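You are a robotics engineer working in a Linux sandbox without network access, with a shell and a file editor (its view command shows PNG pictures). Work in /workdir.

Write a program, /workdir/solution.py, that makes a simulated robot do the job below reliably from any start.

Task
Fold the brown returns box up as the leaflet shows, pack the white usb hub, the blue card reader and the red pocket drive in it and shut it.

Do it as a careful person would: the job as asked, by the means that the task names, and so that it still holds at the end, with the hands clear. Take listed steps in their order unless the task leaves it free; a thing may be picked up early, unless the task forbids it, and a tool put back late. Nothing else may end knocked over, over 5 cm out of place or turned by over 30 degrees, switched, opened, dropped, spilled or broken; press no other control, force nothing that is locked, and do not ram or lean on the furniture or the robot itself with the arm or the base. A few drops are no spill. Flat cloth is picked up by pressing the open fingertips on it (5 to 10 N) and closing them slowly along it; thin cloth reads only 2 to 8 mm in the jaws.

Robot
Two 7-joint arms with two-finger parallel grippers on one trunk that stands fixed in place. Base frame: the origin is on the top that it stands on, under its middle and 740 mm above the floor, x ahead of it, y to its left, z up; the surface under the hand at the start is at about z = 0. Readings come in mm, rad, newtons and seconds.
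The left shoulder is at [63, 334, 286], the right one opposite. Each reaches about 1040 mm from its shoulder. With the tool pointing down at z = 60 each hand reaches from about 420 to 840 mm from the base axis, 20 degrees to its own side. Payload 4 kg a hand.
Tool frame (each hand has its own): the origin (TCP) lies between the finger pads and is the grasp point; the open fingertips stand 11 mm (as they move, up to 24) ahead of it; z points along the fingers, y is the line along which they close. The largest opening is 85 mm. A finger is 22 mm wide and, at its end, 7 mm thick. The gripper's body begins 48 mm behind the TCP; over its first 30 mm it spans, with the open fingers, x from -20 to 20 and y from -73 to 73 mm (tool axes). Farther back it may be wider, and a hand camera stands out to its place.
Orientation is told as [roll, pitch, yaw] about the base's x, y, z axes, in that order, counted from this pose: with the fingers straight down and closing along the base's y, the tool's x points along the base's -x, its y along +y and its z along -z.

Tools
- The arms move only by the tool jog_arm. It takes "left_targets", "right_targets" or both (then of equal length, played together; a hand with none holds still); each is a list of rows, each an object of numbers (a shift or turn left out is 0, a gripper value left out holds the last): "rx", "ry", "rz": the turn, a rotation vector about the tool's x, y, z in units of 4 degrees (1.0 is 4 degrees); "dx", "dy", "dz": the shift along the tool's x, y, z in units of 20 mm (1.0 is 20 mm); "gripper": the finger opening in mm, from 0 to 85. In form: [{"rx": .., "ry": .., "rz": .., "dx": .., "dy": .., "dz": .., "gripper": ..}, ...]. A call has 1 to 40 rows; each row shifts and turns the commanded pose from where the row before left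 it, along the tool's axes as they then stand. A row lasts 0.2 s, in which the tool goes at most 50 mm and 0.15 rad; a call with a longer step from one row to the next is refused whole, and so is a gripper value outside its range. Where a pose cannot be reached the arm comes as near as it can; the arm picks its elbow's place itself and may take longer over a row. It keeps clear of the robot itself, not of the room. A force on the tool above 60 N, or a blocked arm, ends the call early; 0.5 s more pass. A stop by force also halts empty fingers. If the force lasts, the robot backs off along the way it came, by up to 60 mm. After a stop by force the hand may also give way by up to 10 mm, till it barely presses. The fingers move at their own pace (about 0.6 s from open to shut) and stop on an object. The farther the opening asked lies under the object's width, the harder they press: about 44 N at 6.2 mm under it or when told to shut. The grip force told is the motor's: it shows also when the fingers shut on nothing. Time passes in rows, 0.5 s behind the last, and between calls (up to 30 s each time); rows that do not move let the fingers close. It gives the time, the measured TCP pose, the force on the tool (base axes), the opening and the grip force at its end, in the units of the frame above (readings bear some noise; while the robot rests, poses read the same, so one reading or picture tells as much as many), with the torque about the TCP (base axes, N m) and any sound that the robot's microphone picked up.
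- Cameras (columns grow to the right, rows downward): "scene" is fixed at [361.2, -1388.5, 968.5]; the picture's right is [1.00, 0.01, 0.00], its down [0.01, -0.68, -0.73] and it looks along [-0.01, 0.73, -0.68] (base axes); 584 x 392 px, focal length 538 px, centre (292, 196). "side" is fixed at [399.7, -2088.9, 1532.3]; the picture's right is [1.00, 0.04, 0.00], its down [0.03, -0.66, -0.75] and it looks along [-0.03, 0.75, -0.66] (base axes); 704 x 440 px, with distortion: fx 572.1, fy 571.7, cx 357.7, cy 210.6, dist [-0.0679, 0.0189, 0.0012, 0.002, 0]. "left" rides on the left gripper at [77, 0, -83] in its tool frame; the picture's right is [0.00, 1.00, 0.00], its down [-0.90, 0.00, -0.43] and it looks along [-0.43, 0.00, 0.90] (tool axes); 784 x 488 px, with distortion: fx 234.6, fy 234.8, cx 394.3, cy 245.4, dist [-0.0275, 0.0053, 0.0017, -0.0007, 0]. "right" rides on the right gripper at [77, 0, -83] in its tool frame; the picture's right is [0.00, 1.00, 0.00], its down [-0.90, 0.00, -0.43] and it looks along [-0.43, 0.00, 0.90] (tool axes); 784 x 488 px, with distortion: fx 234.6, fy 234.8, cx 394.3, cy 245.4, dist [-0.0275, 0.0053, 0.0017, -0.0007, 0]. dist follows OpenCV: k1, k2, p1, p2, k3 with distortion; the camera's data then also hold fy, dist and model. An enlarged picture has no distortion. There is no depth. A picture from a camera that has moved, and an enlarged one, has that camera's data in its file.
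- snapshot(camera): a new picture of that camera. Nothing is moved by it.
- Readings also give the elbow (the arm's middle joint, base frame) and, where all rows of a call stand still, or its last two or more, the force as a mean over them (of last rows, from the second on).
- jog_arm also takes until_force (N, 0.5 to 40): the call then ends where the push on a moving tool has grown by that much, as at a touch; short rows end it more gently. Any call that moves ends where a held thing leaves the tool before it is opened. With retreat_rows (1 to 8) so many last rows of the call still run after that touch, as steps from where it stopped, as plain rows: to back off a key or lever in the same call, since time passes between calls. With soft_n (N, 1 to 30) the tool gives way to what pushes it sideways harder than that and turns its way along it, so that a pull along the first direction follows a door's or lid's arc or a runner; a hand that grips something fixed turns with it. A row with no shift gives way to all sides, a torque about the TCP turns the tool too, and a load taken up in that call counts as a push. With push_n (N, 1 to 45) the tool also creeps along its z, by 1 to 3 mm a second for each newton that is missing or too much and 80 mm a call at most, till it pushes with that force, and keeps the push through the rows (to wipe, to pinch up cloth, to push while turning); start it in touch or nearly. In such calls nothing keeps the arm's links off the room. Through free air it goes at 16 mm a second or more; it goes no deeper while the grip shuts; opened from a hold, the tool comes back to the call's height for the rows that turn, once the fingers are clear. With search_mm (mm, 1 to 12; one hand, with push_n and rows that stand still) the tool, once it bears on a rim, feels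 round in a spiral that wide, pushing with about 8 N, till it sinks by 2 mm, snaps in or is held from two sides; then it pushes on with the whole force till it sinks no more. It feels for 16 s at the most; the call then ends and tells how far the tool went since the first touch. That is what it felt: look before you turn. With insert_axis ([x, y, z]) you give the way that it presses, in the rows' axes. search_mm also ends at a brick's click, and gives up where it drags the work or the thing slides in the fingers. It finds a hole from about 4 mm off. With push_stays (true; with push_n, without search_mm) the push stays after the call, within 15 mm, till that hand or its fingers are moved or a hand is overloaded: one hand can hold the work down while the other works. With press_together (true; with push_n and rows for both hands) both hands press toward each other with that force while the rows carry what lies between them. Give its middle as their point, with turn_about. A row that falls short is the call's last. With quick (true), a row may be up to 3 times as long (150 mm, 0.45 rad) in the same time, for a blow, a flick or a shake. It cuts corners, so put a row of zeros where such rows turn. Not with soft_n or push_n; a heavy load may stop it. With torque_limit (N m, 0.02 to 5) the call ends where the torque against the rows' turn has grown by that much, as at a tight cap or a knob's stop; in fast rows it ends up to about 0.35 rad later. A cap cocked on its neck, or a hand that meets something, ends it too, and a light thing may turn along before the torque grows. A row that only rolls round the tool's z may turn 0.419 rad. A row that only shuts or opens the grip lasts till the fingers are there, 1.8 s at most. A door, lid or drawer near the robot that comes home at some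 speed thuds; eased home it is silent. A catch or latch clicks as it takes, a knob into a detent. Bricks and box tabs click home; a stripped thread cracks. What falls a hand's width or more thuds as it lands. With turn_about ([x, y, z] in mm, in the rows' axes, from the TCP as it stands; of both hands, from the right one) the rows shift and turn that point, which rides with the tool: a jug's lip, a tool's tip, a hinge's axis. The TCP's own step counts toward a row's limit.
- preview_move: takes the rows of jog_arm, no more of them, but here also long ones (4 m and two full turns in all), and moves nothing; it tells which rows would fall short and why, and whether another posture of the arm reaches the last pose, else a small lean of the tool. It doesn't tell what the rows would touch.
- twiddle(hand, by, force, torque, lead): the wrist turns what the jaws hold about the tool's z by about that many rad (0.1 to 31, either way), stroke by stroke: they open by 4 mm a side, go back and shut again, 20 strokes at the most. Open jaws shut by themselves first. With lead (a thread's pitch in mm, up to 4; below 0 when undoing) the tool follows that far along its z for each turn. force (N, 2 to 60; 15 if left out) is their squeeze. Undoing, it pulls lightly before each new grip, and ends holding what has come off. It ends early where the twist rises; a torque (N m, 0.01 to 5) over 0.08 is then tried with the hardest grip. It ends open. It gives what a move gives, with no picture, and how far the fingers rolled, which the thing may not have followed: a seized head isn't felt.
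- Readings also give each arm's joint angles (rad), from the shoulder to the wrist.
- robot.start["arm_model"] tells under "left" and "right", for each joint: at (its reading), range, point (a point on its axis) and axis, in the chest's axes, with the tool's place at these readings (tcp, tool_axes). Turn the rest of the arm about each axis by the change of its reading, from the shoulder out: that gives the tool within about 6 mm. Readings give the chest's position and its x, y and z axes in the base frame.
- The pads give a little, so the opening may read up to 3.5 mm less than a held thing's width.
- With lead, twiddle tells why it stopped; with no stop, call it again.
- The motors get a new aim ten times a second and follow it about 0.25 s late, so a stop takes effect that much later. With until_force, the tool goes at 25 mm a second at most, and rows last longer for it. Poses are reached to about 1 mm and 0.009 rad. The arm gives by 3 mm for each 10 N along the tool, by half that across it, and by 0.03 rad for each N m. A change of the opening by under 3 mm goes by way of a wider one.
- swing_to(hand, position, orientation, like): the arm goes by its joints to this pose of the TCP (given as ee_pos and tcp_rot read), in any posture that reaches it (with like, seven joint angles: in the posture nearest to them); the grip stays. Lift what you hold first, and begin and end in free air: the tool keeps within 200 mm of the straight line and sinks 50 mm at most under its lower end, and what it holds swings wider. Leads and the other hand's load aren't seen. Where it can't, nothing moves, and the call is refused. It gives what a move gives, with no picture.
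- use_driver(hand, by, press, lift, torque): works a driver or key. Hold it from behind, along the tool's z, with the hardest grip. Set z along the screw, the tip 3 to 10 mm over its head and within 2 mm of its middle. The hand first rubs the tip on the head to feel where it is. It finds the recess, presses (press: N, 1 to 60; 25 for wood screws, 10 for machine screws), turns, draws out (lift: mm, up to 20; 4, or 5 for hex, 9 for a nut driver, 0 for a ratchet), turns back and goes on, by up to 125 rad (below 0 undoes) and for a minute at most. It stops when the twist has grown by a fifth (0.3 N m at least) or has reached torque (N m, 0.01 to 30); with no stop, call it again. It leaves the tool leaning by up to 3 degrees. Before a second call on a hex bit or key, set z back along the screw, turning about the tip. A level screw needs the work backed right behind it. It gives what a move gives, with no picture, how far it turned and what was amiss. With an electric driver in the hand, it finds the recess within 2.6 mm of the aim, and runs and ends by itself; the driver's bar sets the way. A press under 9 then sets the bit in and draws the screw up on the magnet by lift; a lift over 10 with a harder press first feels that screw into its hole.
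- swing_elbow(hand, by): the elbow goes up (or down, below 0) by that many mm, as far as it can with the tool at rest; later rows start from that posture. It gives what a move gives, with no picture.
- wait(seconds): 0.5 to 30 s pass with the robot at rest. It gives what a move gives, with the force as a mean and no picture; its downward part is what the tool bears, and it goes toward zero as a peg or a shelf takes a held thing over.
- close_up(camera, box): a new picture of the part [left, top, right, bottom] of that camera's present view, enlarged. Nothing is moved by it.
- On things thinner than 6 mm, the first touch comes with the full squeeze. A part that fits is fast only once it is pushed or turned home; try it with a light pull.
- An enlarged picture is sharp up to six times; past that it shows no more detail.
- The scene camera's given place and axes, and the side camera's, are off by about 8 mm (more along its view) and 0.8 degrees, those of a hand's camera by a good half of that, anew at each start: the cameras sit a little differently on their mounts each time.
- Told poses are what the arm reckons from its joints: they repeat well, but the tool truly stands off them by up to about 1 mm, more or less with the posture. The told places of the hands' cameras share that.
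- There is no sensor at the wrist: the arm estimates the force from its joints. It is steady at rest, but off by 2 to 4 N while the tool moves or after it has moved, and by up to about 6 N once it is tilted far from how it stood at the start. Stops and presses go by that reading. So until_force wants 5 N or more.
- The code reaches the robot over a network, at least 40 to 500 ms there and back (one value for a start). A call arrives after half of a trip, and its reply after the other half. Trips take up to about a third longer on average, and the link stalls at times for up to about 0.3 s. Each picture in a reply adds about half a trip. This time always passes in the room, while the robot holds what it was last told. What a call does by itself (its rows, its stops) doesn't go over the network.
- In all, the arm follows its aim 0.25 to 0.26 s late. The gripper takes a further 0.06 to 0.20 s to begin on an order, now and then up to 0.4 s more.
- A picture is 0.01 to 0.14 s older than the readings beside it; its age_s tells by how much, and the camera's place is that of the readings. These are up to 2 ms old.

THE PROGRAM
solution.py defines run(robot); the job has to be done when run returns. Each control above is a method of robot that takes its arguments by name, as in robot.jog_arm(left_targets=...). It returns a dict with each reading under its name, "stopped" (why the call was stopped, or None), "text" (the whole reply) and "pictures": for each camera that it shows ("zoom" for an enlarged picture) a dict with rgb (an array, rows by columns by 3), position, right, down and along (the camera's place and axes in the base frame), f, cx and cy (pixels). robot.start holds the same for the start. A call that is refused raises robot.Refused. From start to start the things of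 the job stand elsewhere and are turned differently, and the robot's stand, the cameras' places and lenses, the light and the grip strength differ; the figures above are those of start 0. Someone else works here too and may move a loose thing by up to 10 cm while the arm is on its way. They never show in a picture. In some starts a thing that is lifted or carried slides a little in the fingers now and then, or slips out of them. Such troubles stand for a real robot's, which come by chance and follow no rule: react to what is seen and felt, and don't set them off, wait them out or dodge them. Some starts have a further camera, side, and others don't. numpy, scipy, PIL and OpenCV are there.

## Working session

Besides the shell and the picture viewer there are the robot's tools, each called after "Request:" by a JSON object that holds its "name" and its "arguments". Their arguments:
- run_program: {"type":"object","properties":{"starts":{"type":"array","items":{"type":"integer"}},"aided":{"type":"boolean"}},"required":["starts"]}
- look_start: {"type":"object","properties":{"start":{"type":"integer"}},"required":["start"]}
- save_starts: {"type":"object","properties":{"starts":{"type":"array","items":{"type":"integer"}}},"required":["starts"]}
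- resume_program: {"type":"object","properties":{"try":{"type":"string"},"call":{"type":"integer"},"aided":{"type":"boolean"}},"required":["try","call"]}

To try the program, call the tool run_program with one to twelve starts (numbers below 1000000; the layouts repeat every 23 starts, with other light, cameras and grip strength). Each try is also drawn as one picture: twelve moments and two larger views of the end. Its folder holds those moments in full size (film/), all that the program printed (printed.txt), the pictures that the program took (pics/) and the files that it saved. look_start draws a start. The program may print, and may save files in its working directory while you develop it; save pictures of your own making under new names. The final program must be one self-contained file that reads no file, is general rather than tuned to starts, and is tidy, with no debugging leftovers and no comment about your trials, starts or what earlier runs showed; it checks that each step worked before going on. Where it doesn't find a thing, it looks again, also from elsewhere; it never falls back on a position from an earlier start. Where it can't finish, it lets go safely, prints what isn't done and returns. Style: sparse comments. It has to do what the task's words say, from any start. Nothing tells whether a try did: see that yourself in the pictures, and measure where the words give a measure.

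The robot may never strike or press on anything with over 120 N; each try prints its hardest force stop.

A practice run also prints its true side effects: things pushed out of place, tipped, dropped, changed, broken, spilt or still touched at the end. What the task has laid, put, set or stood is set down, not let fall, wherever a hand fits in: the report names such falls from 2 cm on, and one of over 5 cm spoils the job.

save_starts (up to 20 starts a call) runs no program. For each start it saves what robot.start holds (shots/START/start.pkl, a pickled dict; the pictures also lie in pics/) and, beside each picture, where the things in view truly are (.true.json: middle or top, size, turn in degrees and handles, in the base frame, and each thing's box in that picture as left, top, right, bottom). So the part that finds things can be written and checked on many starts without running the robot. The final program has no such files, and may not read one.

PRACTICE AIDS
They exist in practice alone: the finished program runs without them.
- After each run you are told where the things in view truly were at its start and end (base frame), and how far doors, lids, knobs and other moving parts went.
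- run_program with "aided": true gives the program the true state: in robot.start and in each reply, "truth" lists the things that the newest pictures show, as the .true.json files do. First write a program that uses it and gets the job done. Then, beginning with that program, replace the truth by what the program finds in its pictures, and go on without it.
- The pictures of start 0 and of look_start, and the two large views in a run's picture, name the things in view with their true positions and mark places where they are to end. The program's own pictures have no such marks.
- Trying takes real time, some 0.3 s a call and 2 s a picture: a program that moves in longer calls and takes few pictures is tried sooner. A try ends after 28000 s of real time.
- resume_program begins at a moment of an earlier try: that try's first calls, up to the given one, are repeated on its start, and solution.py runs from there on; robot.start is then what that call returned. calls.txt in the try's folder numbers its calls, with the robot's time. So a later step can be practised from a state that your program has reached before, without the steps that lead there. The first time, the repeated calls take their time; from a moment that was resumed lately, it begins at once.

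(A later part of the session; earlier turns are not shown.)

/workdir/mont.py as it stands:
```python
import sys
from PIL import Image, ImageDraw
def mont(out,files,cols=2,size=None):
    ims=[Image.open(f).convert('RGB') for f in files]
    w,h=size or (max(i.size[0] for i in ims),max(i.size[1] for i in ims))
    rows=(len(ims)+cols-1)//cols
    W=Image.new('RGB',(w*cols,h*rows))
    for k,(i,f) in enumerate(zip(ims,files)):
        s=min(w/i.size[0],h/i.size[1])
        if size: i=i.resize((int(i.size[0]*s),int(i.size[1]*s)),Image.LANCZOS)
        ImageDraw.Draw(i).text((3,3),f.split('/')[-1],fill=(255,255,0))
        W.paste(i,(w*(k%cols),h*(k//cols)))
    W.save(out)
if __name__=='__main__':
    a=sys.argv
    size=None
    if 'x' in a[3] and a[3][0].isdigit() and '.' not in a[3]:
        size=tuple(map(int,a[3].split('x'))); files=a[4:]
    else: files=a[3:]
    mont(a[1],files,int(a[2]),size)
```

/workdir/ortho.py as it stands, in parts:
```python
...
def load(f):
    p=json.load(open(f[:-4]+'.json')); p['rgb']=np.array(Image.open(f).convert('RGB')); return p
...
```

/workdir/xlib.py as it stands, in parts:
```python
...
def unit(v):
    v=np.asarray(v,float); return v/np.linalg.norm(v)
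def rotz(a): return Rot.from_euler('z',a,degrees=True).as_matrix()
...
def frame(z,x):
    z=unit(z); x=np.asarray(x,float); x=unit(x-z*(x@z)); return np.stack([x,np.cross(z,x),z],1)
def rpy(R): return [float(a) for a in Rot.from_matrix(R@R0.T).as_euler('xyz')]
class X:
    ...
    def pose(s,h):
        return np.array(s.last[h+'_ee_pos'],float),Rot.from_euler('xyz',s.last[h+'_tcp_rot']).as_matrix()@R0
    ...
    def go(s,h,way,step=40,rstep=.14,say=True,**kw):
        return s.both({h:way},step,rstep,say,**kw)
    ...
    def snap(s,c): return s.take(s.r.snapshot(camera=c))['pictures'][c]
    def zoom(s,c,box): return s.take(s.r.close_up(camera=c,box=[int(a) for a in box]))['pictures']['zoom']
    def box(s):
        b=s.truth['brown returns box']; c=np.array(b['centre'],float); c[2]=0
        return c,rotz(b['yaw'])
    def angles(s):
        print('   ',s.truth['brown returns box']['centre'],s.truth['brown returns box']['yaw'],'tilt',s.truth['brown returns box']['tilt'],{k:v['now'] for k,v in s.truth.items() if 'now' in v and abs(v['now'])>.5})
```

Request:
{"name": "run_program", "arguments": {"starts": [20], "aided": true}}

```text
start 20: the program ran to its end; ended at 12 s after 11 calls; force stops 0; side effects: none; picture: runs/004_start20/film.png
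truly, at the start (base frame, mm): brown returns box middle [260.0, -378.0, 2.0], turned 62.0 degrees; white usb hub middle [456.0, -622.0, 9.0], turned 151.0 degrees; brown returns box inside top [259.0, -377.0, 3.0], turned 62.0 degrees; blue card reader middle [519.0, -536.0, 9.0], turned 174.0 degrees; red pocket drive middle [535.0, -396.0, 8.0], turned -28.0 degrees; box leaflet middle [457.0, -90.0, 133.0], turned -48.0 degrees; brown returns box inner wall middle [408.0, -457.0, 2.0], turned to -0.0 degrees (shut 90.0, open 0.0); brown returns box wall top middle [382.0, -443.0, 2.0], turned to -0.0 degrees (shut 90.0, open 0.0); brown returns box front wall middle [356.0, -429.0, 2.0], turned to -0.0 degrees (shut 90.0, open 0.0); brown returns box left front ear middle [297.0, -537.0, 2.0], turned to -0.0 degrees (shut 90.0, open 0.0); brown returns box right front ear middle [413.0, -320.0, 2.0], turned to -0.0 degrees (shut 90.0, open 0.0); brown returns box left side middle [202.0, -487.0, 2.0], turned to 0.0 degrees (shut 90.0, open 0.0); brown returns box right side middle [318.0, -269.0, 2.0], turned to 0.0 degrees (shut 90.0, open 0.0); brown returns box back wall middle [164.0, -327.0, 2.0], turned to -0.0 degrees (shut 90.0, open 0.0); brown returns box right back ear middle [223.0, -219.0, 2.0], turned to 0.0 degrees (shut 90.0, open 0.0); brown returns box left back ear middle [107.0, -436.0, 2.0], turned to 0.0 degrees (shut 90.0, open 0.0)
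truly, at the end (base frame, mm): brown returns box middle [261.0, -378.0, 2.0], turned 62.0 degrees; white usb hub middle [456.0, -622.0, 9.0], turned 151.0 degrees; brown returns box inside top [259.0, -378.0, 3.0], turned 62.0 degrees; blue card reader middle [519.0, -536.0, 9.0], turned 174.0 degrees; red pocket drive middle [535.0, -396.0, 8.0], turned -28.0 degrees; brown returns box inner wall middle [409.0, -457.0, 2.0], turned to 0.0 degrees (shut 90.0, open 0.0); brown returns box wall top middle [383.0, -443.0, 2.0], turned to -0.0 degrees (shut 90.0, open 0.0); brown returns box front wall middle [357.0, -429.0, 2.0], turned to -0.0 degrees (shut 90.0, open 0.0); brown returns box left front ear middle [298.0, -538.0, 2.0], turned to -0.0 degrees (shut 90.0, open 0.0); brown returns box right front ear middle [414.0, -320.0, 2.0], turned to -0.0 degrees (shut 90.0, open 0.0); box leaflet middle [457.0, -90.0, 133.0], turned -48.0 degrees; brown returns box left side middle [203.0, -487.0, 2.0], turned to -0.0 degrees (shut 90.0, open 0.0); brown returns box right side middle [319.0, -270.0, 2.0], turned to -0.0 degrees (shut 90.0, open 0.0); brown returns box back wall middle [165.0, -328.0, 2.0], turned to 0.0 degrees (shut 90.0, open 0.0); brown returns box left back ear middle [108.0, -436.0, 2.0], turned to 0.0 degrees (shut 90.0, open 0.0); brown returns box right back ear middle [224.0, -219.0, 2.0], turned to 0.0 degrees (shut 90.0, open 0.0)
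truly, parts that move: brown returns box inner wall turns from 90 (shut) to 0 (open) degrees: -0 at the start, -0 to -0 on the way, 0 at the end; brown returns box wall top turns from 90 (shut) to 0 (open) degrees: -0 at the start, -0 to -0 on the way, -0 at the end; brown returns box front wall turns from 90 (shut) to 0 (open) degrees: -0 at the start, -0 to -0 on the way, -0 at the end; brown returns box left front ear turns from 90 (shut) to 0 (open) degrees: -0 at the start, -0 to -0 on the way, -0 at the end; brown returns box right front ear turns from 90 (shut) to 0 (open) degrees: -0 at the start, -0 to -0 on the way, -0 at the end; brown returns box left side turns from 90 (shut) to 0 (open) degrees: 0 at the start, 0 to 0 on the way, -0 at the end; brown returns box right side turns from 90 (shut) to 0 (open) degrees: 0 at the start, 0 to 0 on the way, -0 at the end; brown returns box back wall turns from 90 (shut) to 0 (open) degrees: -0 at the start, -0 to -0 on the way, 0 at the end
ing: 0.0
right_finger_force: 34.1
right_joint angles: [0.283, 0.311, 0.81, 1.957, -0.267, 0.984, -2.979]
right_elbow: [190.0, -300.0, 684.9]
right joints allow a turn about the tool's z of: [1.047, -6.283]
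chest position: [-0.2, -0.1, 285.8]
chest axes: [[1.0, 0.0, 0.0], [0.0, 1.0, 0.0], [0.0, 0.0, 1.0]] ['stopped', 'text', 'time', 'left_ee_pos', 'left_tcp_rot', 'left_ft_force', 'left_ft_torque', 'left_opening', 'left_finger_force', 'left_joint angles', 'left_elbow', 'right_ee_pos', 'right_tcp_rot', 'right_ft_force', 'right_ft_torque', 'right_opening', 'right_finger_force', 'right_joint angles', 'right_elbow', "right joints allow a turn about the tool's z of", 'chest position', 'chest axes', 'truth', 'pictures'] [] 1.3884010314941406
2.949962854385376
#4 r t3 [ 400.6 -453.5   40. ] err [-0.7 -0.4  0. ] 0.2deg F [ 0.1 -0.7 -1.1] op 0.0 34.0 
#5 r t6 [ 400.9 -453.6   26.8] err [-0.4 -0.5 16.8] 0.1deg F [-0.3 -1.  -1.1] op 0.0 33.0 stopped in row 10 (right hand): the force on the tool changed by as much as was asked; the commanded pose now lies on the row's line, as far along as the tool got
time: 5.7
left_ee_pos: [375.6, -25.5, 340.9]
left_tcp_rot: [0.0, 0.0, 0.002]
left_ft_force: [-0.5, -0.4, 0.0]
left_ft_torque: [0.13, -0.06, 0.02]
left_opening: 85.1
left_finger_force: 0.0
left_joint angles: [0.956, 0.394, 0.182, 1.257, -0.068, 1.497, 2.356]
left_elbow: [158.0, 200.0, 673.8]
right_ee_pos: [400.9, -453.6, 26.8]
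right_tcp_rot: [-0.002, 0.0, -0.489]
right_ft_force: [-0.3, -1.0, -1.1]
right_ft_torque: [0.24, -0.06, 0.06]
right_opening: 0.0
right_finger_force: 33.0
right_joint angles: [0.019, 0.665, 0.513, 2.15, -0.691, 0.494, -2.601]
right_elbow: [322.0, -331.1, 615.1]
right joints allow a turn about the tool's z of: [0.873, -6.283]
chest position: [-0.2, -0.1, 285.8]
chest axes: [[1.0, 0.0, 0.0], [0.0, 1.0, 0.0], [0.0, 0.0, 1.0]]
stopped in row 10 (right hand): the force on the tool changed by as much as was asked; the commanded pose now lies on the row's line, as far along as the tool got 7.913020610809326
#7 r t7 [ 400.9 -453.6   26.8] err [0. 0. 0.] 0.1deg F [-0.2 -1.1 -1.5] op 0.0 33.1 
#8 r t9 [ 428.1 -468.    27. ] err [ 0.7 -0.3  0.2] 0.2deg F [-1.3  0.8 -2.7] op 0.0 34.8 
    [261.0, -378.0, 2.0] 62.0 tilt 0 {}
#10 r t11 [ 454.4 -482.    26.2] err [ 0.5 -0.2 -0.6] 0.2deg F [ 0.5 -0.5 -3.1] op 0.0 35.0 
    [261.0, -378.0, 2.0] 62.0 tilt 0 {}
#12 r t12 [ 453.5 -482.   127.3] err [-0.4 -0.2  0.5] 0.2deg F [ 0.6  0.1 -3.7] op 0.0 34.5 
19.31810450553894
```

```bash
cd /workdir; cat > e1.py <<'E'
def run(robot):
    x=X(robot); c,B=x.box()
    h='right'
    R=frame(-Z,B@[0,1,0])
    p=c+B@[0,-160,0]
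    x.go(h,[(p+200*Z,R,0),(p+35*Z,R,0)])
    for z in (28,27,26,25,24):
        x.go(h,[(p+z*Z,R,0,1),(p+z*Z,R,0,2)])
    q=x.cmd[h][0]
    for d in (5,10,20,40,80):
        x.go(h,[(q+B@[0,-d,0],R,0)],step=5)
    x.snap('scene');x.angles()
    x.go(h,[(q+B@[0,-80,100],R,0)])
    x.zoom('scene',[300,0,480,150])
E
cat xlib.py e1.py > solution.py
```

```text
(no output)
```

Request:
{"name": "run_program", "arguments": {"starts": [20], "aided": true}}

```text
start 20: the program ran to its end; ended at 17 s after 14 calls; force stops 0; side effects: none; picture: runs/005_start20/film.png
truly, at the start (base frame, mm): brown returns box middle [260.0, -378.0, 2.0], turned 62.0 degrees; white usb hub middle [456.0, -622.0, 9.0], turned 151.0 degrees; brown returns box inside top [259.0, -377.0, 3.0], turned 62.0 degrees; blue card reader middle [519.0, -536.0, 9.0], turned 174.0 degrees; red pocket drive middle [535.0, -396.0, 8.0], turned -28.0 degrees; box leaflet middle [457.0, -90.0, 133.0], turned -48.0 degrees; brown returns box inner wall middle [408.0, -457.0, 2.0], turned to -0.0 degrees (shut 90.0, open 0.0); brown returns box wall top middle [382.0, -443.0, 2.0], turned to -0.0 degrees (shut 90.0, open 0.0); brown returns box front wall middle [356.0, -429.0, 2.0], turned to -0.0 degrees (shut 90.0, open 0.0); brown returns box left front ear middle [297.0, -537.0, 2.0], turned to -0.0 degrees (shut 90.0, open 0.0); brown returns box right front ear middle [413.0, -320.0, 2.0], turned to -0.0 degrees (shut 90.0, open 0.0); brown returns box left side middle [202.0, -487.0, 2.0], turned to 0.0 degrees (shut 90.0, open 0.0); brown returns box right side middle [318.0, -269.0, 2.0], turned to 0.0 degrees (shut 90.0, open 0.0); brown returns box back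 wall middle [164.0, -327.0, 2.0], turned to -0.0 degrees (shut 90.0, open 0.0); brown returns box right back ear middle [223.0, -219.0, 2.0], turned to 0.0 degrees (shut 90.0, open 0.0); brown returns box left back ear middle [107.0, -436.0, 2.0], turned to 0.0 degrees (shut 90.0, open 0.0)
truly, at the end (base frame, mm): brown returns box middle [306.0, -405.0, 2.0], turned 63.0 degrees; white usb hub middle [456.0, -622.0, 9.0], turned 151.0 degrees; brown returns box inside top [304.0, -404.0, 3.0], turned 63.0 degrees; blue card reader middle [519.0, -536.0, 9.0], turned 174.0 degrees; red pocket drive middle [564.0, -402.0, 8.0], turned -14.0 degrees; brown returns box inner wall middle [455.0, -480.0, 2.0], turned to 0.0 degrees (shut 90.0, open 0.0); brown returns box wall top middle [429.0, -467.0, 2.0], turned to -0.0 degrees (shut 90.0, open 0.0); brown returns box front wall middle [402.0, -453.0, 2.0], turned to 0.0 degrees (shut 90.0, open 0.0); brown returns box left front ear middle [346.0, -563.0, 2.0], turned to 0.0 degrees (shut 90.0, open 0.0); brown returns box right front ear middle [457.0, -343.0, 2.0], turned to 0.0 degrees (shut 90.0, open 0.0); brown returns box left side middle [250.0, -515.0, 2.0], turned to 0.0 degrees (shut 90.0, open 0.0); brown returns box right side middle [361.0, -295.0, 2.0], turned to 0.0 degrees (shut 90.0, open 0.0); box leaflet middle [457.0, -90.0, 133.0], turned -48.0 degrees; brown returns box back wall middle [209.0, -356.0, 2.0], turned to -0.0 degrees (shut 90.0, open 0.0); brown returns box left back ear middle [154.0, -466.0, 2.0], turned to 0.0 degrees (shut 90.0, open 0.0); brown returns box right back ear middle [265.0, -246.0, 2.0], turned to 0.0 degrees (shut 90.0, open 0.0)
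truly, parts that move: brown returns box inner wall turns from 90 (shut) to 0 (open) degrees: -0 at the start, -0 to 0.1 on the way, 0 at the end; brown returns box wall top turns from 90 (shut) to 0 (open) degrees: -0 at the start, -0.1 to -0 on the way, -0 at the end; brown returns box front wall turns from 90 (shut) to 0 (open) degrees: -0 at the start, -0 to -0 on the way, 0 at the end; brown returns box left front ear turns from 90 (shut) to 0 (open) degrees: -0 at the start, -0 to -0 on the way, 0 at the end; brown returns box right front ear turns from 90 (shut) to 0 (open) degrees: -0 at the start, -0 to -0 on the way, 0 at the end; brown returns box left side turns from 90 (shut) to 0 (open) degrees: 0 at the start, 0 to 0 on the way, 0 at the end; brown returns box right side turns from 90 (shut) to 0 (open) degrees: 0 at the start, 0 to 0 on the way, 0 at the end; brown returns box back wall turns from 90 (shut) to 0 (open) degrees: -0 at the start, -0 to -0 on the way, -0 at the end
#2 r t3 [ 401.1 -453.9   34.5] err [-0.2 -0.8 -0.5] 0.2deg F [-0.8 -0.6 -2.1] op 0.0 34.2 
#3 r t4 [ 401.1 -453.6   27.6] err [-0.2 -0.5 -0.4] 0.0deg F [ 0.4 -1.2 -0.9] op 0.0 34.5 
#4 r t5 [ 401.2 -453.7   26.6] err [-0.1 -0.6 -0.4] 0.0deg F [ 0.3 -1.4 -1.3] op 0.0 33.0 
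#5 r t6 [ 401.2 -453.7   26.5] err [-0.1 -0.6  0.5] 0.0deg F [-0.6 -1.7  1. ] op 0.0 33.0 
#6 r t8 [ 401.2 -453.7   26.5] err [-0.1 -0.6  1.5] 0.0deg F [-1.  -1.3  3.9] op 0.0 33.4 
#7 r t9 [ 401.2 -453.7   26.4] err [-0.1 -0.6  2.4] 0.0deg F [-1.7 -0.6  6.1] op 0.0 33.5 
#8 r t10 [ 404.8 -455.2   26.7] err [-0.9  0.3  2.7] 0.2deg F [-3.2  1.1  6.5] op 0.0 32.6 
#9 r t10 [ 409.9 -457.9   26.9] err [-0.2 -0.1  2.9] 0.1deg F [-1.9  1.4  5.9] op 0.0 33.0 
#10 r t12 [ 417.8 -462.3   26.6] err [-1.1  0.2  2.6] 0.2deg F [-2.7  1.3  6.9] op 0.0 32.3 
#11 r t13 [ 436.1 -471.8   26.6] err [-0.5  0.1  2.6] 0.1deg F [-2.4  2.1  7. ] op 0.0 33.1 
#12 r t16 [ 471.3 -489.7   26.6] err [-0.6  1.   2.6] 0.1deg F [-2.   1.4  6.4] op 0.0 32.8 
    [306.0, -405.0, 2.0] 63.0 tilt 0 {}
#14 r t17 [ 471.3 -490.8  124.1] err [-0.6 -0.1  0.1] 0.1deg F [ 0.3 -1.3 -1.6] op 0.0 34.8
```

```bash
cd /workdir; cat > e1.py <<'E'
def run(robot):
    x=X(robot); c,B=x.box()
    h='right'
    cam=robot.start['pictures']['scene']
    p=np.array([350,-560,120.])
    def zz(p,w):
        d=p-cam['position']; z=d@cam['along']; u=cam['f']*(d@cam['right'])/z+cam['cx']; v=cam['f']*(d@cam['down'])/z+cam['cy']
        r=w*cam['f']/z
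        print(u,v,r)
        x.zoom('scene',[max(0,u-r*1.49),max(0,v-r),u+r*1.49,v+r])
    view=unit(p+60*Z-cam['position'])
    up=unit(Z-view*view[2])
    side=np.cross(view,up)
    R=frame(-up,view)
    for g in (85,30,0):
        x.go(h,[(p,R,g),(p,R,g,4)]); zz(p+up*45,80)
    zz(p,35)
    zz(p+up*110,150)
    R=frame(-up,side)
    x.go(h,[(p,R,0)]); zz(p+up*110,150); zz(p,35)
E
cat xlib.py e1.py > solution.py
```

```text
(no output)
```

Request:
{"name": "run_program", "arguments": {"starts": [20], "aided": true}}

```text
start 20: the program ran to its end; ended at 14 s after 11 calls; force stops 0; side effects: none; picture: runs/006_start20/film.png
truly, at the start (base frame, mm): brown returns box middle [260.0, -378.0, 2.0], turned 62.0 degrees; white usb hub middle [456.0, -622.0, 9.0], turned 151.0 degrees; brown returns box inside top [259.0, -377.0, 3.0], turned 62.0 degrees; blue card reader middle [519.0, -536.0, 9.0], turned 174.0 degrees; red pocket drive middle [535.0, -396.0, 8.0], turned -28.0 degrees; box leaflet middle [457.0, -90.0, 133.0], turned -48.0 degrees; brown returns box inner wall middle [408.0, -457.0, 2.0], turned to -0.0 degrees (shut 90.0, open 0.0); brown returns box wall top middle [382.0, -443.0, 2.0], turned to -0.0 degrees (shut 90.0, open 0.0); brown returns box front wall middle [356.0, -429.0, 2.0], turned to -0.0 degrees (shut 90.0, open 0.0); brown returns box left front ear middle [297.0, -537.0, 2.0], turned to -0.0 degrees (shut 90.0, open 0.0); brown returns box right front ear middle [413.0, -320.0, 2.0], turned to -0.0 degrees (shut 90.0, open 0.0); brown returns box left side middle [202.0, -487.0, 2.0], turned to 0.0 degrees (shut 90.0, open 0.0); brown returns box right side middle [318.0, -269.0, 2.0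], turned to 0.0 degrees (shut 90.0, open 0.0); brown returns box back wall middle [164.0, -327.0, 2.0], turned to -0.0 degrees (shut 90.0, open 0.0); brown returns box right back ear middle [223.0, -219.0, 2.0], turned to 0.0 degrees (shut 90.0, open 0.0); brown returns box left back ear middle [107.0, -436.0, 2.0], turned to 0.0 degrees (shut 90.0, open 0.0)
truly, at the end (base frame, mm): brown returns box middle [260.0, -378.0, 2.0], turned 62.0 degrees; white usb hub middle [456.0, -622.0, 9.0], turned 151.0 degrees; brown returns box inside top [259.0, -377.0, 3.0], turned 62.0 degrees; blue card reader middle [519.0, -536.0, 9.0], turned 174.0 degrees; red pocket drive middle [535.0, -396.0, 8.0], turned -28.0 degrees; brown returns box left front ear middle [297.0, -537.0, 2.0], turned to -0.0 degrees (shut 90.0, open 0.0); brown returns box inner wall middle [408.0, -457.0, 2.0], turned to -0.0 degrees (shut 90.0, open 0.0); brown returns box wall top middle [382.0, -443.0, 2.0], turned to -0.0 degrees (shut 90.0, open 0.0); brown returns box front wall middle [356.0, -429.0, 2.0], turned to -0.0 degrees (shut 90.0, open 0.0); brown returns box left side middle [202.0, -487.0, 2.0], turned to 0.0 degrees (shut 90.0, open 0.0); brown returns box right front ear middle [413.0, -320.0, 2.0], turned to -0.0 degrees (shut 90.0, open 0.0); box leaflet middle [468.0, -79.0, 133.0], turned -48.0 degrees; brown returns box left back ear middle [107.0, -436.0, 2.0], turned to 0.0 degrees (shut 90.0, open 0.0); brown returns box right side middle [318.0, -269.0, 2.0], turned to 0.0 degrees (shut 90.0, open 0.0); brown returns box back wall middle [164.0, -327.0, 2.0], turned to -0.0 degrees (shut 90.0, open 0.0); brown returns box right back ear middle [223.0, -219.0,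 2.0], turned to 0.0 degrees (shut 90.0, open 0.0)
truly, parts that move: brown returns box inner wall turns from 90 (shut) to 0 (open) degrees: -0 at the start, -0 to -0 on the way, -0 at the end; brown returns box wall top turns from 90 (shut) to 0 (open) degrees: -0 at the start, -0 to -0 on the way, -0 at the end; brown returns box front wall turns from 90 (shut) to 0 (open) degrees: -0 at the start, -0 to -0 on the way, -0 at the end; brown returns box left front ear turns from 90 (shut) to 0 (open) degrees: -0 at the start, -0 to -0 on the way, -0 at the end; brown returns box right front ear turns from 90 (shut) to 0 (open) degrees: -0 at the start, -0 to -0 on the way, -0 at the end; brown returns box left side turns from 90 (shut) to 0 (open) degrees: 0 at the start, 0 to 0 on the way, 0 at the end; brown returns box right side turns from 90 (shut) to 0 (open) degrees: 0 at the start, 0 to 0 on the way, 0 at the end; brown returns box back wall turns from 90 (shut) to 0 (open) degrees: -0 at the start, -0 to -0 on the way, -0 at the end
#2 r t7 [ 349.4 -560.5  119.7] err [-0.6 -0.5 -0.3] 0.5deg F [ 0.5  1.2 -1.3] op 85.1 0.1 
340.7172727407684 210.0838727660107 54.875119315430744
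#4 r t10 [ 349.5 -560.5  119.8] err [-0.5 -0.5 -0.2] 0.3deg F [-1.1  2.1 -2.3] op 30.4 0.1 
340.7172727407684 210.0838727660107 54.875119315430744
#6 r t12 [ 349.5 -560.4  119.7] err [-0.5 -0.4 -0.3] 0.3deg F [-1.4  2.1 -2.9] op 0.0 31.5 
340.7172727407684 210.0838727660107 54.875119315430744
338.3712231071806 240.90006601569237 24.034026419943682
344.0970083409308 165.68984806323488 102.72932547212527
#10 r t14 [ 348.7 -560.8  120.2] err [-1.3 -0.8  0.2] 86.5deg F [-1.8  2.9 -2. ] op 0.0 31.6 
344.0970083409308 165.68984806323488 102.72932547212527
338.3712231071806 240.90006601569237 24.034026419943682
```

```bash
cd /workdir; python3 mont.py v/m.png 3 runs/006_start20/pics/*zoom.png
```

```text
(no output)
```

View /workdir/v/m.png

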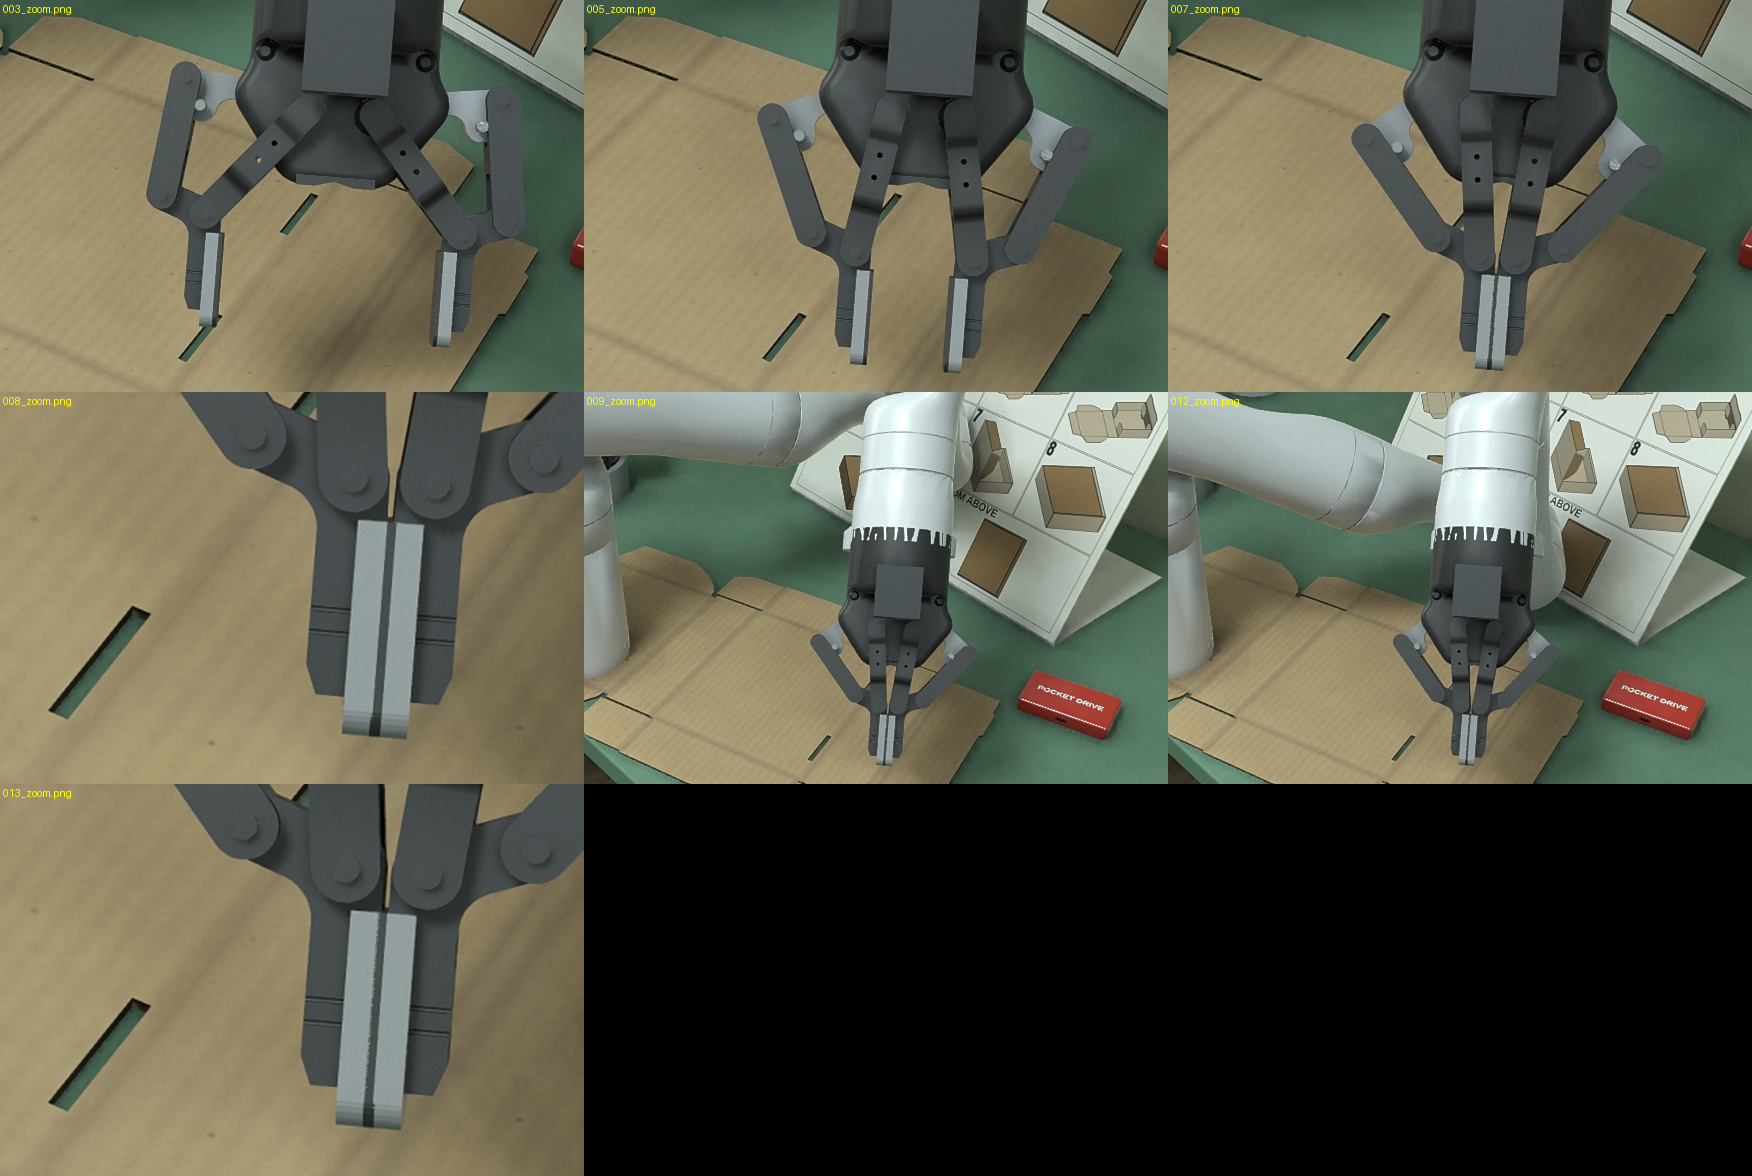

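```bash
cd /workdir; cat > kin.py <<'E'
class Arm:
    def __init__(s,model,chest):
        s.at=np.array(model['at']); s.lo,s.hi=np.array(model['range']).T
        s.pt=np.array(model['point'])+chest; s.ax=np.array([unit(a) for a in model['axis']])
        s.tcp=np.array(model['tcp'])+chest
        s.R=Rot.from_matrix(np.array(model['tool_axes']).T).as_matrix()
        s.K=np.array([np.cross(np.eye(3),a) for a in s.ax]); s.K2=s.K@s.K
    def fk(s,q):
        q=np.atleast_2d(q); n=len(q); d=q-s.at
        E=np.eye(3)+np.sin(d)[...,None,None]*s.K+(1-np.cos(d))[...,None,None]*s.K2
        R=np.tile(np.eye(3),(n,1,1)); P=np.empty((n,8,3)); A=np.empty((n,7,3)); P[:,0]=s.pt[0]
        pts=np.vstack([s.pt,s.tcp])
        for i in range(7):
            A[:,i]=R@s.ax[i]; R=R@E[:,i]; P[:,i+1]=P[:,i]+R@(pts[i+1]-pts[i])
        return P,A,R@s.R
    def ik(s,q,p,R,iters=40):
        q=np.atleast_2d(q).astype(float).copy()
        for _ in range(iters):
            P,A,Q=s.fk(q)
            e=np.hstack([(p-P[:,7])/300,Rot.from_matrix(R@Q.transpose(0,2,1)).as_rotvec()])
            err=np.linalg.norm(e,axis=1)
            if err.max()<1e-3: break
            J=np.concatenate([np.cross(A,P[:,7:]-P[:,:7])/300,A],2)
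            e=e/np.maximum(1,err/.5)[:,None]
            for k in range(2):
                dq=(J@np.linalg.solve(J.transpose(0,2,1)@J+1e-3*np.eye(6),e[...,None]))[...,0]
                hit=((q+dq<s.lo+.03)|(q+dq>s.hi-.03))
                if k or not hit.any(): break
                J=J*np.where(hit,.02,1)[...,None]
            q=np.clip(q+dq,s.lo+.03,s.hi-.03)
        return q,err
E
cat > t.py <<'E'
exec(open('xlib.py').read()); exec(open('kin.py').read())
import pickle
st=pickle.load(open('shots/20/start.pkl','rb'))
a=Arm(st['arm_model']['right'],np.array(st['chest position']))
P,A,R=a.fk([0.019, 0.665, 0.513, 2.15, -0.691, 0.494, -2.601]); print(P,np.array(rpy(R[0]))*1000)
print(np.linalg.norm(np.diff(P[0],axis=0),axis=1))
for h in('left','right'):
    a=Arm(st['arm_model'][h],np.array(st['chest position']))
    P,A,R=a.fk(np.zeros(7)); print(P,A,R)
E
python3 t.py
```

```text
[[[  59.8 -330.1  157.5]
  [  59.9 -335.4  285.8]
  [ 189.8 -339.4  451.3]
  [ 322.  -331.3  615. ]
  [ 375.1 -410.4  429.5]
  [ 401.1 -453.3  336.3]
  [ 401.1 -453.4  168.8]
  [ 400.9 -453.3   26.8]]] [  -0.7    1.  -487.4]
[128.4 210.5 210.5 208.5 105.9 167.5 142. ]
[[[  59.8  329.9  157.5]
  [  59.8  335.3  285.8]
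  [  59.8  341.7  496.2]
  [  59.8  335.2  706.6]
  [  59.8  328.9  915.1]
  [  59.9  328.8 1020.9]
  [  59.8  328.5 1188.3]
  [  59.8  328.5 1330.4]]] [[[ 0.  0. -1.]
  [ 0.  1.  0.]
  [ 0. -0.  1.]
  [ 0.  1. -0.]
  [-0. -0.  1.]
  [ 0.  1.  0.]
  [ 0. -0.  1.]]] [[[-1. -0.  0.]
  [ 0. -1. -0.]
  [ 0. -0.  1.]]]
[[[  59.8 -330.1  157.5]
  [  59.8 -335.4  285.8]
  [  59.8 -341.9  496.2]
  [  59.8 -335.5  706.6]
  [  59.8 -329.2  915. ]
  [  59.8 -328.9 1020.9]
  [  59.7 -328.8 1188.4]
  [  59.7 -328.8 1330.4]]] [[[ 0.  0.  1.]
  [ 0.  1.  0.]
  [-0. -0. -1.]
  [ 0.  1. -0.]
  [-0. -0. -1.]
  [-0.  1. -0.]
  [-0. -0. -1.]]] [[[-1.  0.  0.]
  [-0. -1.  0.]
  [ 0.  0.  1.]]]
```

```bash
cd /workdir; cat > e1.py <<'E'
def run(robot):
    x=X(robot); c,B=x.box()
    W=lambda *v:c+B@np.array(v,float)
    D=lambda *v:B@np.array(v,float)
    RR=frame(-Z,D(-1,0,0))
    RL=frame(D(0,-.5,-.866),D(0,1,0))
    tipR=lambda X_,z,Y=-20:W(X_+11,Y,z+23.6)
    hold=W(-40,40,3)-RL[:,2]*23.6+Z*5.5
    x.go('right',[(tipR(160,250,-100),RR,0)])
    x.go('left',[(np.array([300,0,380.]),RL,0),(hold+Z*250,RL,0),(hold+Z*10,RL,0)])
    x.go('left',[(hold-Z*6,RL,0)])
    x.go('right',[(tipR(160,60),RR,0),(tipR(160,5),RR,0)])
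    x.go('right',[(tipR(160,-5),RR,0)],step=1,until_force=5)
    z0=x.pose('right')[0][2]-23.6; print('z0',z0)
    x.go('right',[(tipR(160,z0+.8),RR,0),(tipR(153,z0+.8),RR,0)],step=2)
    x.go('right',[(tipR(148,z0+.8),RR,0)],step=1)
    x.snap('scene');x.angles()
    r=51.5
    for rng in (range(1,11),range(12,46,3)):
        x.go('right',[(tipR(96.5+r*np.cos(np.radians(a)),z0+.8+r*np.sin(np.radians(a))*.9),RR,0,1) for a in rng])
        x.snap('scene');x.angles()
    x.go('right',[(tipR(160,33),RR,0)],step=5)
    x.snap('scene');x.angles()
E
cat xlib.py e1.py > solution.py
```

```text
(no output)
```

Request:
{"name": "run_program", "arguments": {"starts": [22], "aided": true}}

```text
start 22: the program ran to its end; ended at 32 s after 14 calls; force stops 0; side effects: none; picture: runs/007_start22/film.png
truly, at the start (base frame, mm): brown returns box middle [245.0, -306.0, 2.0], turned 44.0 degrees; white usb hub middle [475.0, -635.0, 9.0], turned 104.0 degrees; brown returns box inside top [244.0, -305.0, 3.0], turned 44.0 degrees; blue card reader middle [448.0, -490.0, 9.0], turned -36.0 degrees; red pocket drive middle [559.0, -428.0, 8.0], turned -60.0 degrees; box leaflet middle [420.0, -53.0, 133.0], turned -55.0 degrees; brown returns box inner wall middle [361.0, -427.0, 2.0], turned to -0.0 degrees (shut 90.0, open 0.0); brown returns box wall top middle [340.0, -405.0, 2.0], turned to -0.0 degrees (shut 90.0, open 0.0); brown returns box front wall middle [320.0, -384.0, 2.0], turned to -0.0 degrees (shut 90.0, open 0.0); brown returns box left front ear middle [231.0, -469.0, 2.0], turned to -0.0 degrees (shut 90.0, open 0.0); brown returns box right front ear middle [408.0, -298.0, 2.0], turned to -0.0 degrees (shut 90.0, open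 0.0); brown returns box right side middle [333.0, -220.0, 2.0], turned to 0.0 degrees (shut 90.0, open 0.0)
truly, at the end (base frame, mm): brown returns box middle [245.0, -306.0, 2.0], turned 44.0 degrees; white usb hub middle [475.0, -635.0, 9.0], turned 104.0 degrees; brown returns box inside top [244.0, -305.0, 3.0], turned 44.0 degrees; blue card reader middle [448.0, -490.0, 9.0], turned -36.0 degrees; red pocket drive middle [559.0, -428.0, 8.0], turned -60.0 degrees; brown returns box right side middle [333.0, -220.0, 2.0], turned to 0.0 degrees (shut 90.0, open 0.0); brown returns box right front ear middle [408.0, -298.0, 2.0], turned to -0.0 degrees (shut 90.0, open 0.0); box leaflet middle [420.0, -53.0, 133.0], turned -55.0 degrees; brown returns box right back ear middle [259.0, -143.0, 2.0], turned to 0.0 degrees (shut 90.0, open 0.0); brown returns box front wall middle [320.0, -384.0, 2.0], turned to -0.0 degrees (shut 90.0, open 0.0); brown returns box wall top middle [340.0, -405.0, 2.0], turned to -0.0 degrees (shut 90.0, open 0.0); brown returns box back wall middle [170.0, -228.0, 2.0], turned to -0.0 degrees (shut 90.0, open 0.0); brown returns box inner wall middle [361.0, -427.0, 2.0], turned to -0.0 degrees (shut 90.0, open 0.0); brown returns box right lid wing middle [177.0, -73.0, 2.0], turned to 0.0 degrees (shut 90.0, open 0.0); brown returns box left back ear middle [81.0, -314.0, 2.0], turned to 0.0 degrees (shut 90.0, open 0.0); brown returns box left side middle [156.0, -391.0, 2.0], turned to 0.0 degrees (shut 90.0, open 0.0)
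truly, parts that move: brown returns box inner wall turns from 90 (shut) to 0 (open) degrees: -0 at the start, -0 to -0 on the way, -0 at the end; brown returns box wall top turns from 90 (shut) to 0 (open) degrees: -0 at the start, -0 to -0 on the way, -0 at the end; brown returns box front wall turns from 90 (shut) to 0 (open) degrees: -0 at the start, -0 to -0 on the way, -0 at the end; brown returns box left front ear turns from 90 (shut) to 0 (open) degrees: -0 at the start, -0 to -0 on the way, -0 at the end; brown returns box right front ear turns from 90 (shut) to 0 (open) degrees: -0 at the start, -0 to -0 on the way, -0 at the end; brown returns box right side turns from 90 (shut) to 0 (open) degrees: 0 at the start, 0 to 0 on the way, 0 at the end; brown returns box right back ear turns from 90 (shut) to 0 (open) degrees: 0 at the start, 0 to 0 on the way, 0 at the end; brown returns box back wall turns from 90 (shut) to 0 (open) degrees: -0 at the start, -0 to -0 on the way, -0 at the end
#2 r t3 [ 437.5 -259.9  274. ] err [ 0.  -0.8  0.4] 0.4deg F [-1.5  0.1 -1.3] op 0.0 33.0 
#3 l t7 [ 182.  -291.6  279.8] err [  1.8   4.9 240.9] 0.2deg F [-0.3  2.2 -1.4] op 0.0 33.0 
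#4 l t8 [ 181.6 -291.1  264.2] err [  1.4   5.4 241.3] 0.2deg F [-0.7  0.3 -2.2] op 0.0 32.4 
#5 r t11 [ 382.2 -202.3   62.5] err [ 0.3 -0.7 33.9] 0.3deg F [ 0.8 -0.2  0.8] op 0.0 33.2 
#6 r t15 [ 382.1 -201.5   52.9] err [ 0.2  0.1 34.3] 0.3deg F [ 0.3 -1.1 -1.1] op 0.0 33.3 
z0 29.299999999999997
#7 r t20 [ 376.5 -206.6   88.9] err [-0.4 -0.1 35.2] 0.3deg F [ 0.9  0.8 -0.1] op 0.0 32.6 
#8 r t22 [ 373.3 -209.9   88.9] err [ 0.   0.  35.2] 0.3deg F [ 1.3 -0.4  0.8] op 0.0 33.3 
    [245.0, -306.0, 2.0] 44.0 tilt 0 {}
#10 r t25 [ 373.  -209.9   96.9] err [ 0.3  0.6 35.2] 0.3deg F [ 1.6  0.9 -2.2] op 0.0 32.3 
    [245.0, -306.0, 2.0] 44.0 tilt 0 {}
#12 r t28 [ 362.6 -220.9  121.6] err [ 0.2 -0.5 35.1] 0.3deg F [-0.1  0.3 -2.1] op 0.0 32.9 
    [245.0, -306.0, 2.0] 44.0 tilt 0 {}
#14 r t31 [ 382.6 -201.3   91.9] err [ 0.7  0.3 35.3] 0.3deg F [-0.8  0.2 -0.7] op 0.0 33.3 
    [245.0, -306.0, 2.0] 44.0 tilt 0 {}
```

```bash
cd /workdir; sed -i "s/print('#%d'%s.r._n.*/print('#%d'%(s.r._n-1),h[0],'t%.0f'%rep['time'],p,e,'F',s.force(h),'op',s.last[h+'_opening'],s.last[h+'_finger_force'],(rep['stopped'] or '')[:60],*[l for l in rep['text'].split('\\\\n') if l and not l.startswith(('left','right','time','chest','stopped'))])/" xlib.py; grep -n "print('#" xlib.py; cat runs/007_start22/calls.txt | head -5; ls runs/007_start22/pics; python3 mont.py v/m.png 2 runs/007_start22/pics/*scene.png
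```

```text
57:        print('#%d'%(s.r._n-1),h[0],'t%.0f'%rep['time'],p,e,'F',s.force(h),'op',s.last[h+'_opening'],s.last[h+'_finger_force'],(rep['stopped'] or '')[:60],*[l for l in rep['text'].split('\n') if l and not l.startswith(('left','right','time','chest','stopped'))])
1 3.2 s jog_arm
2 7.3 s jog_arm
3 8.4 s jog_arm
4 11.2 s jog_arm
5 14.7 s jog_arm
000_left.json
000_left.png
000_right.json
000_right.png
000_scene.json
000_scene.png
000_side.json
000_side.png
011_scene.json
011_scene.png
013_scene.json
013_scene.png
015_scene.json
015_scene.png
017_scene.json
017_scene.png
```

View /workdir/runs/007_start22/film.png

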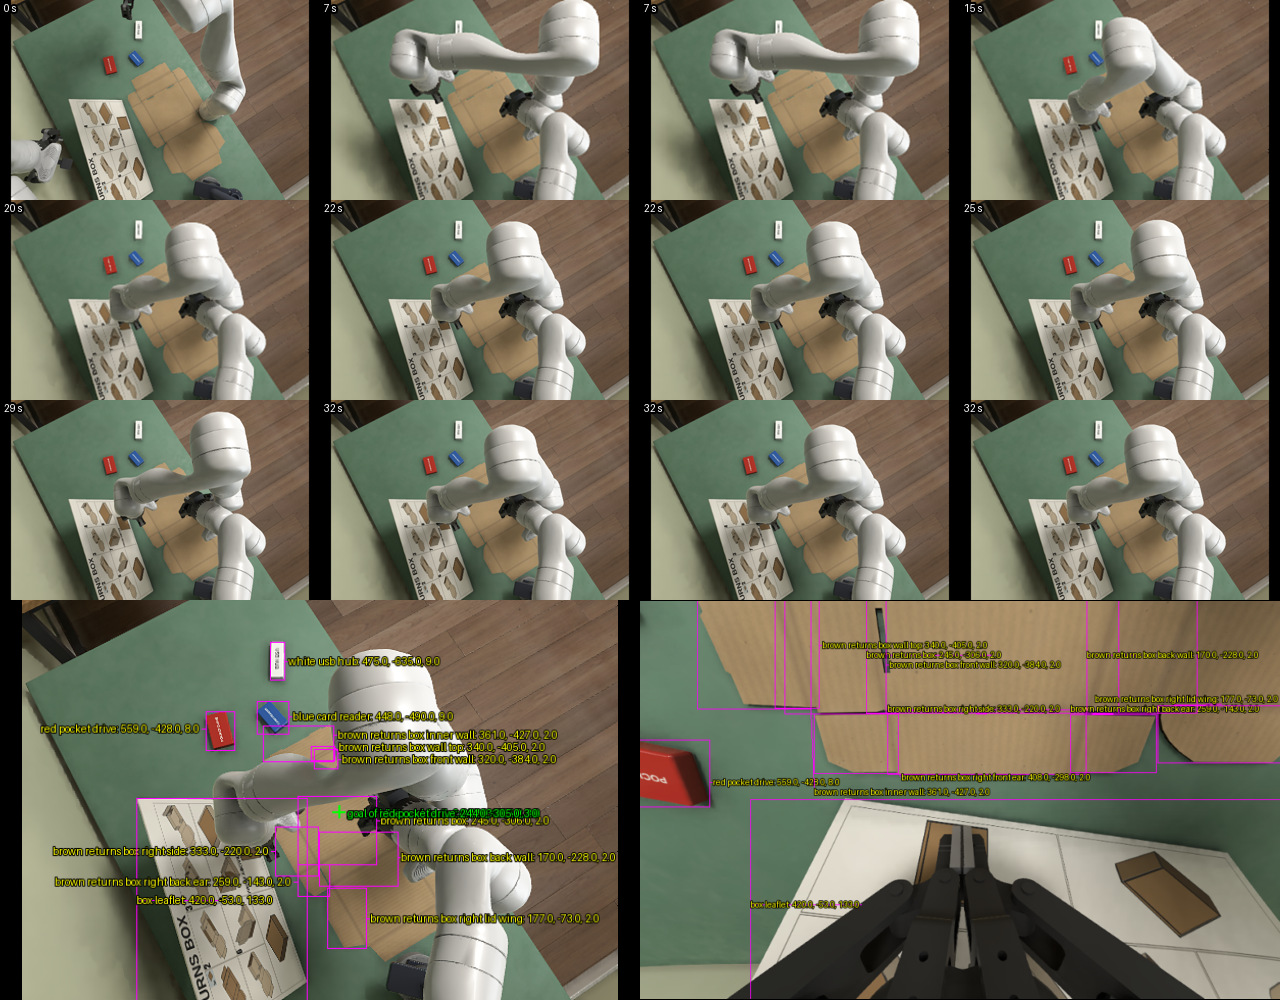

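```bash
cd /workdir; cat > e1.py <<'E'
def run(robot):
    x=X(robot); c,B=np.array([245,-306,0.]),rotz(44)
    W=lambda *v:c+B@np.array(v,float)
    D=lambda *v:B@np.array(v,float)
    RL=frame(D(0,-.5,-.866),D(0,1,0))
    hold=W(-40,40,3)-RL[:,2]*23.6+Z*5.5
    way=[(np.array([300,0,380.]),RL,0),(hold+Z*250,RL,0),(hold+Z*10,RL,0)]
    rows,_=x.rows('left',way)
    rep=robot.preview_move(left_targets=rows)
    print(rep['text'],{k:v for k,v in rep.items() if k!='text'})
    rep=x.go('left',way)
    print(rep['text'][-700:])
E
cat xlib.py e1.py > solution.py
```

```text
(no output)
```

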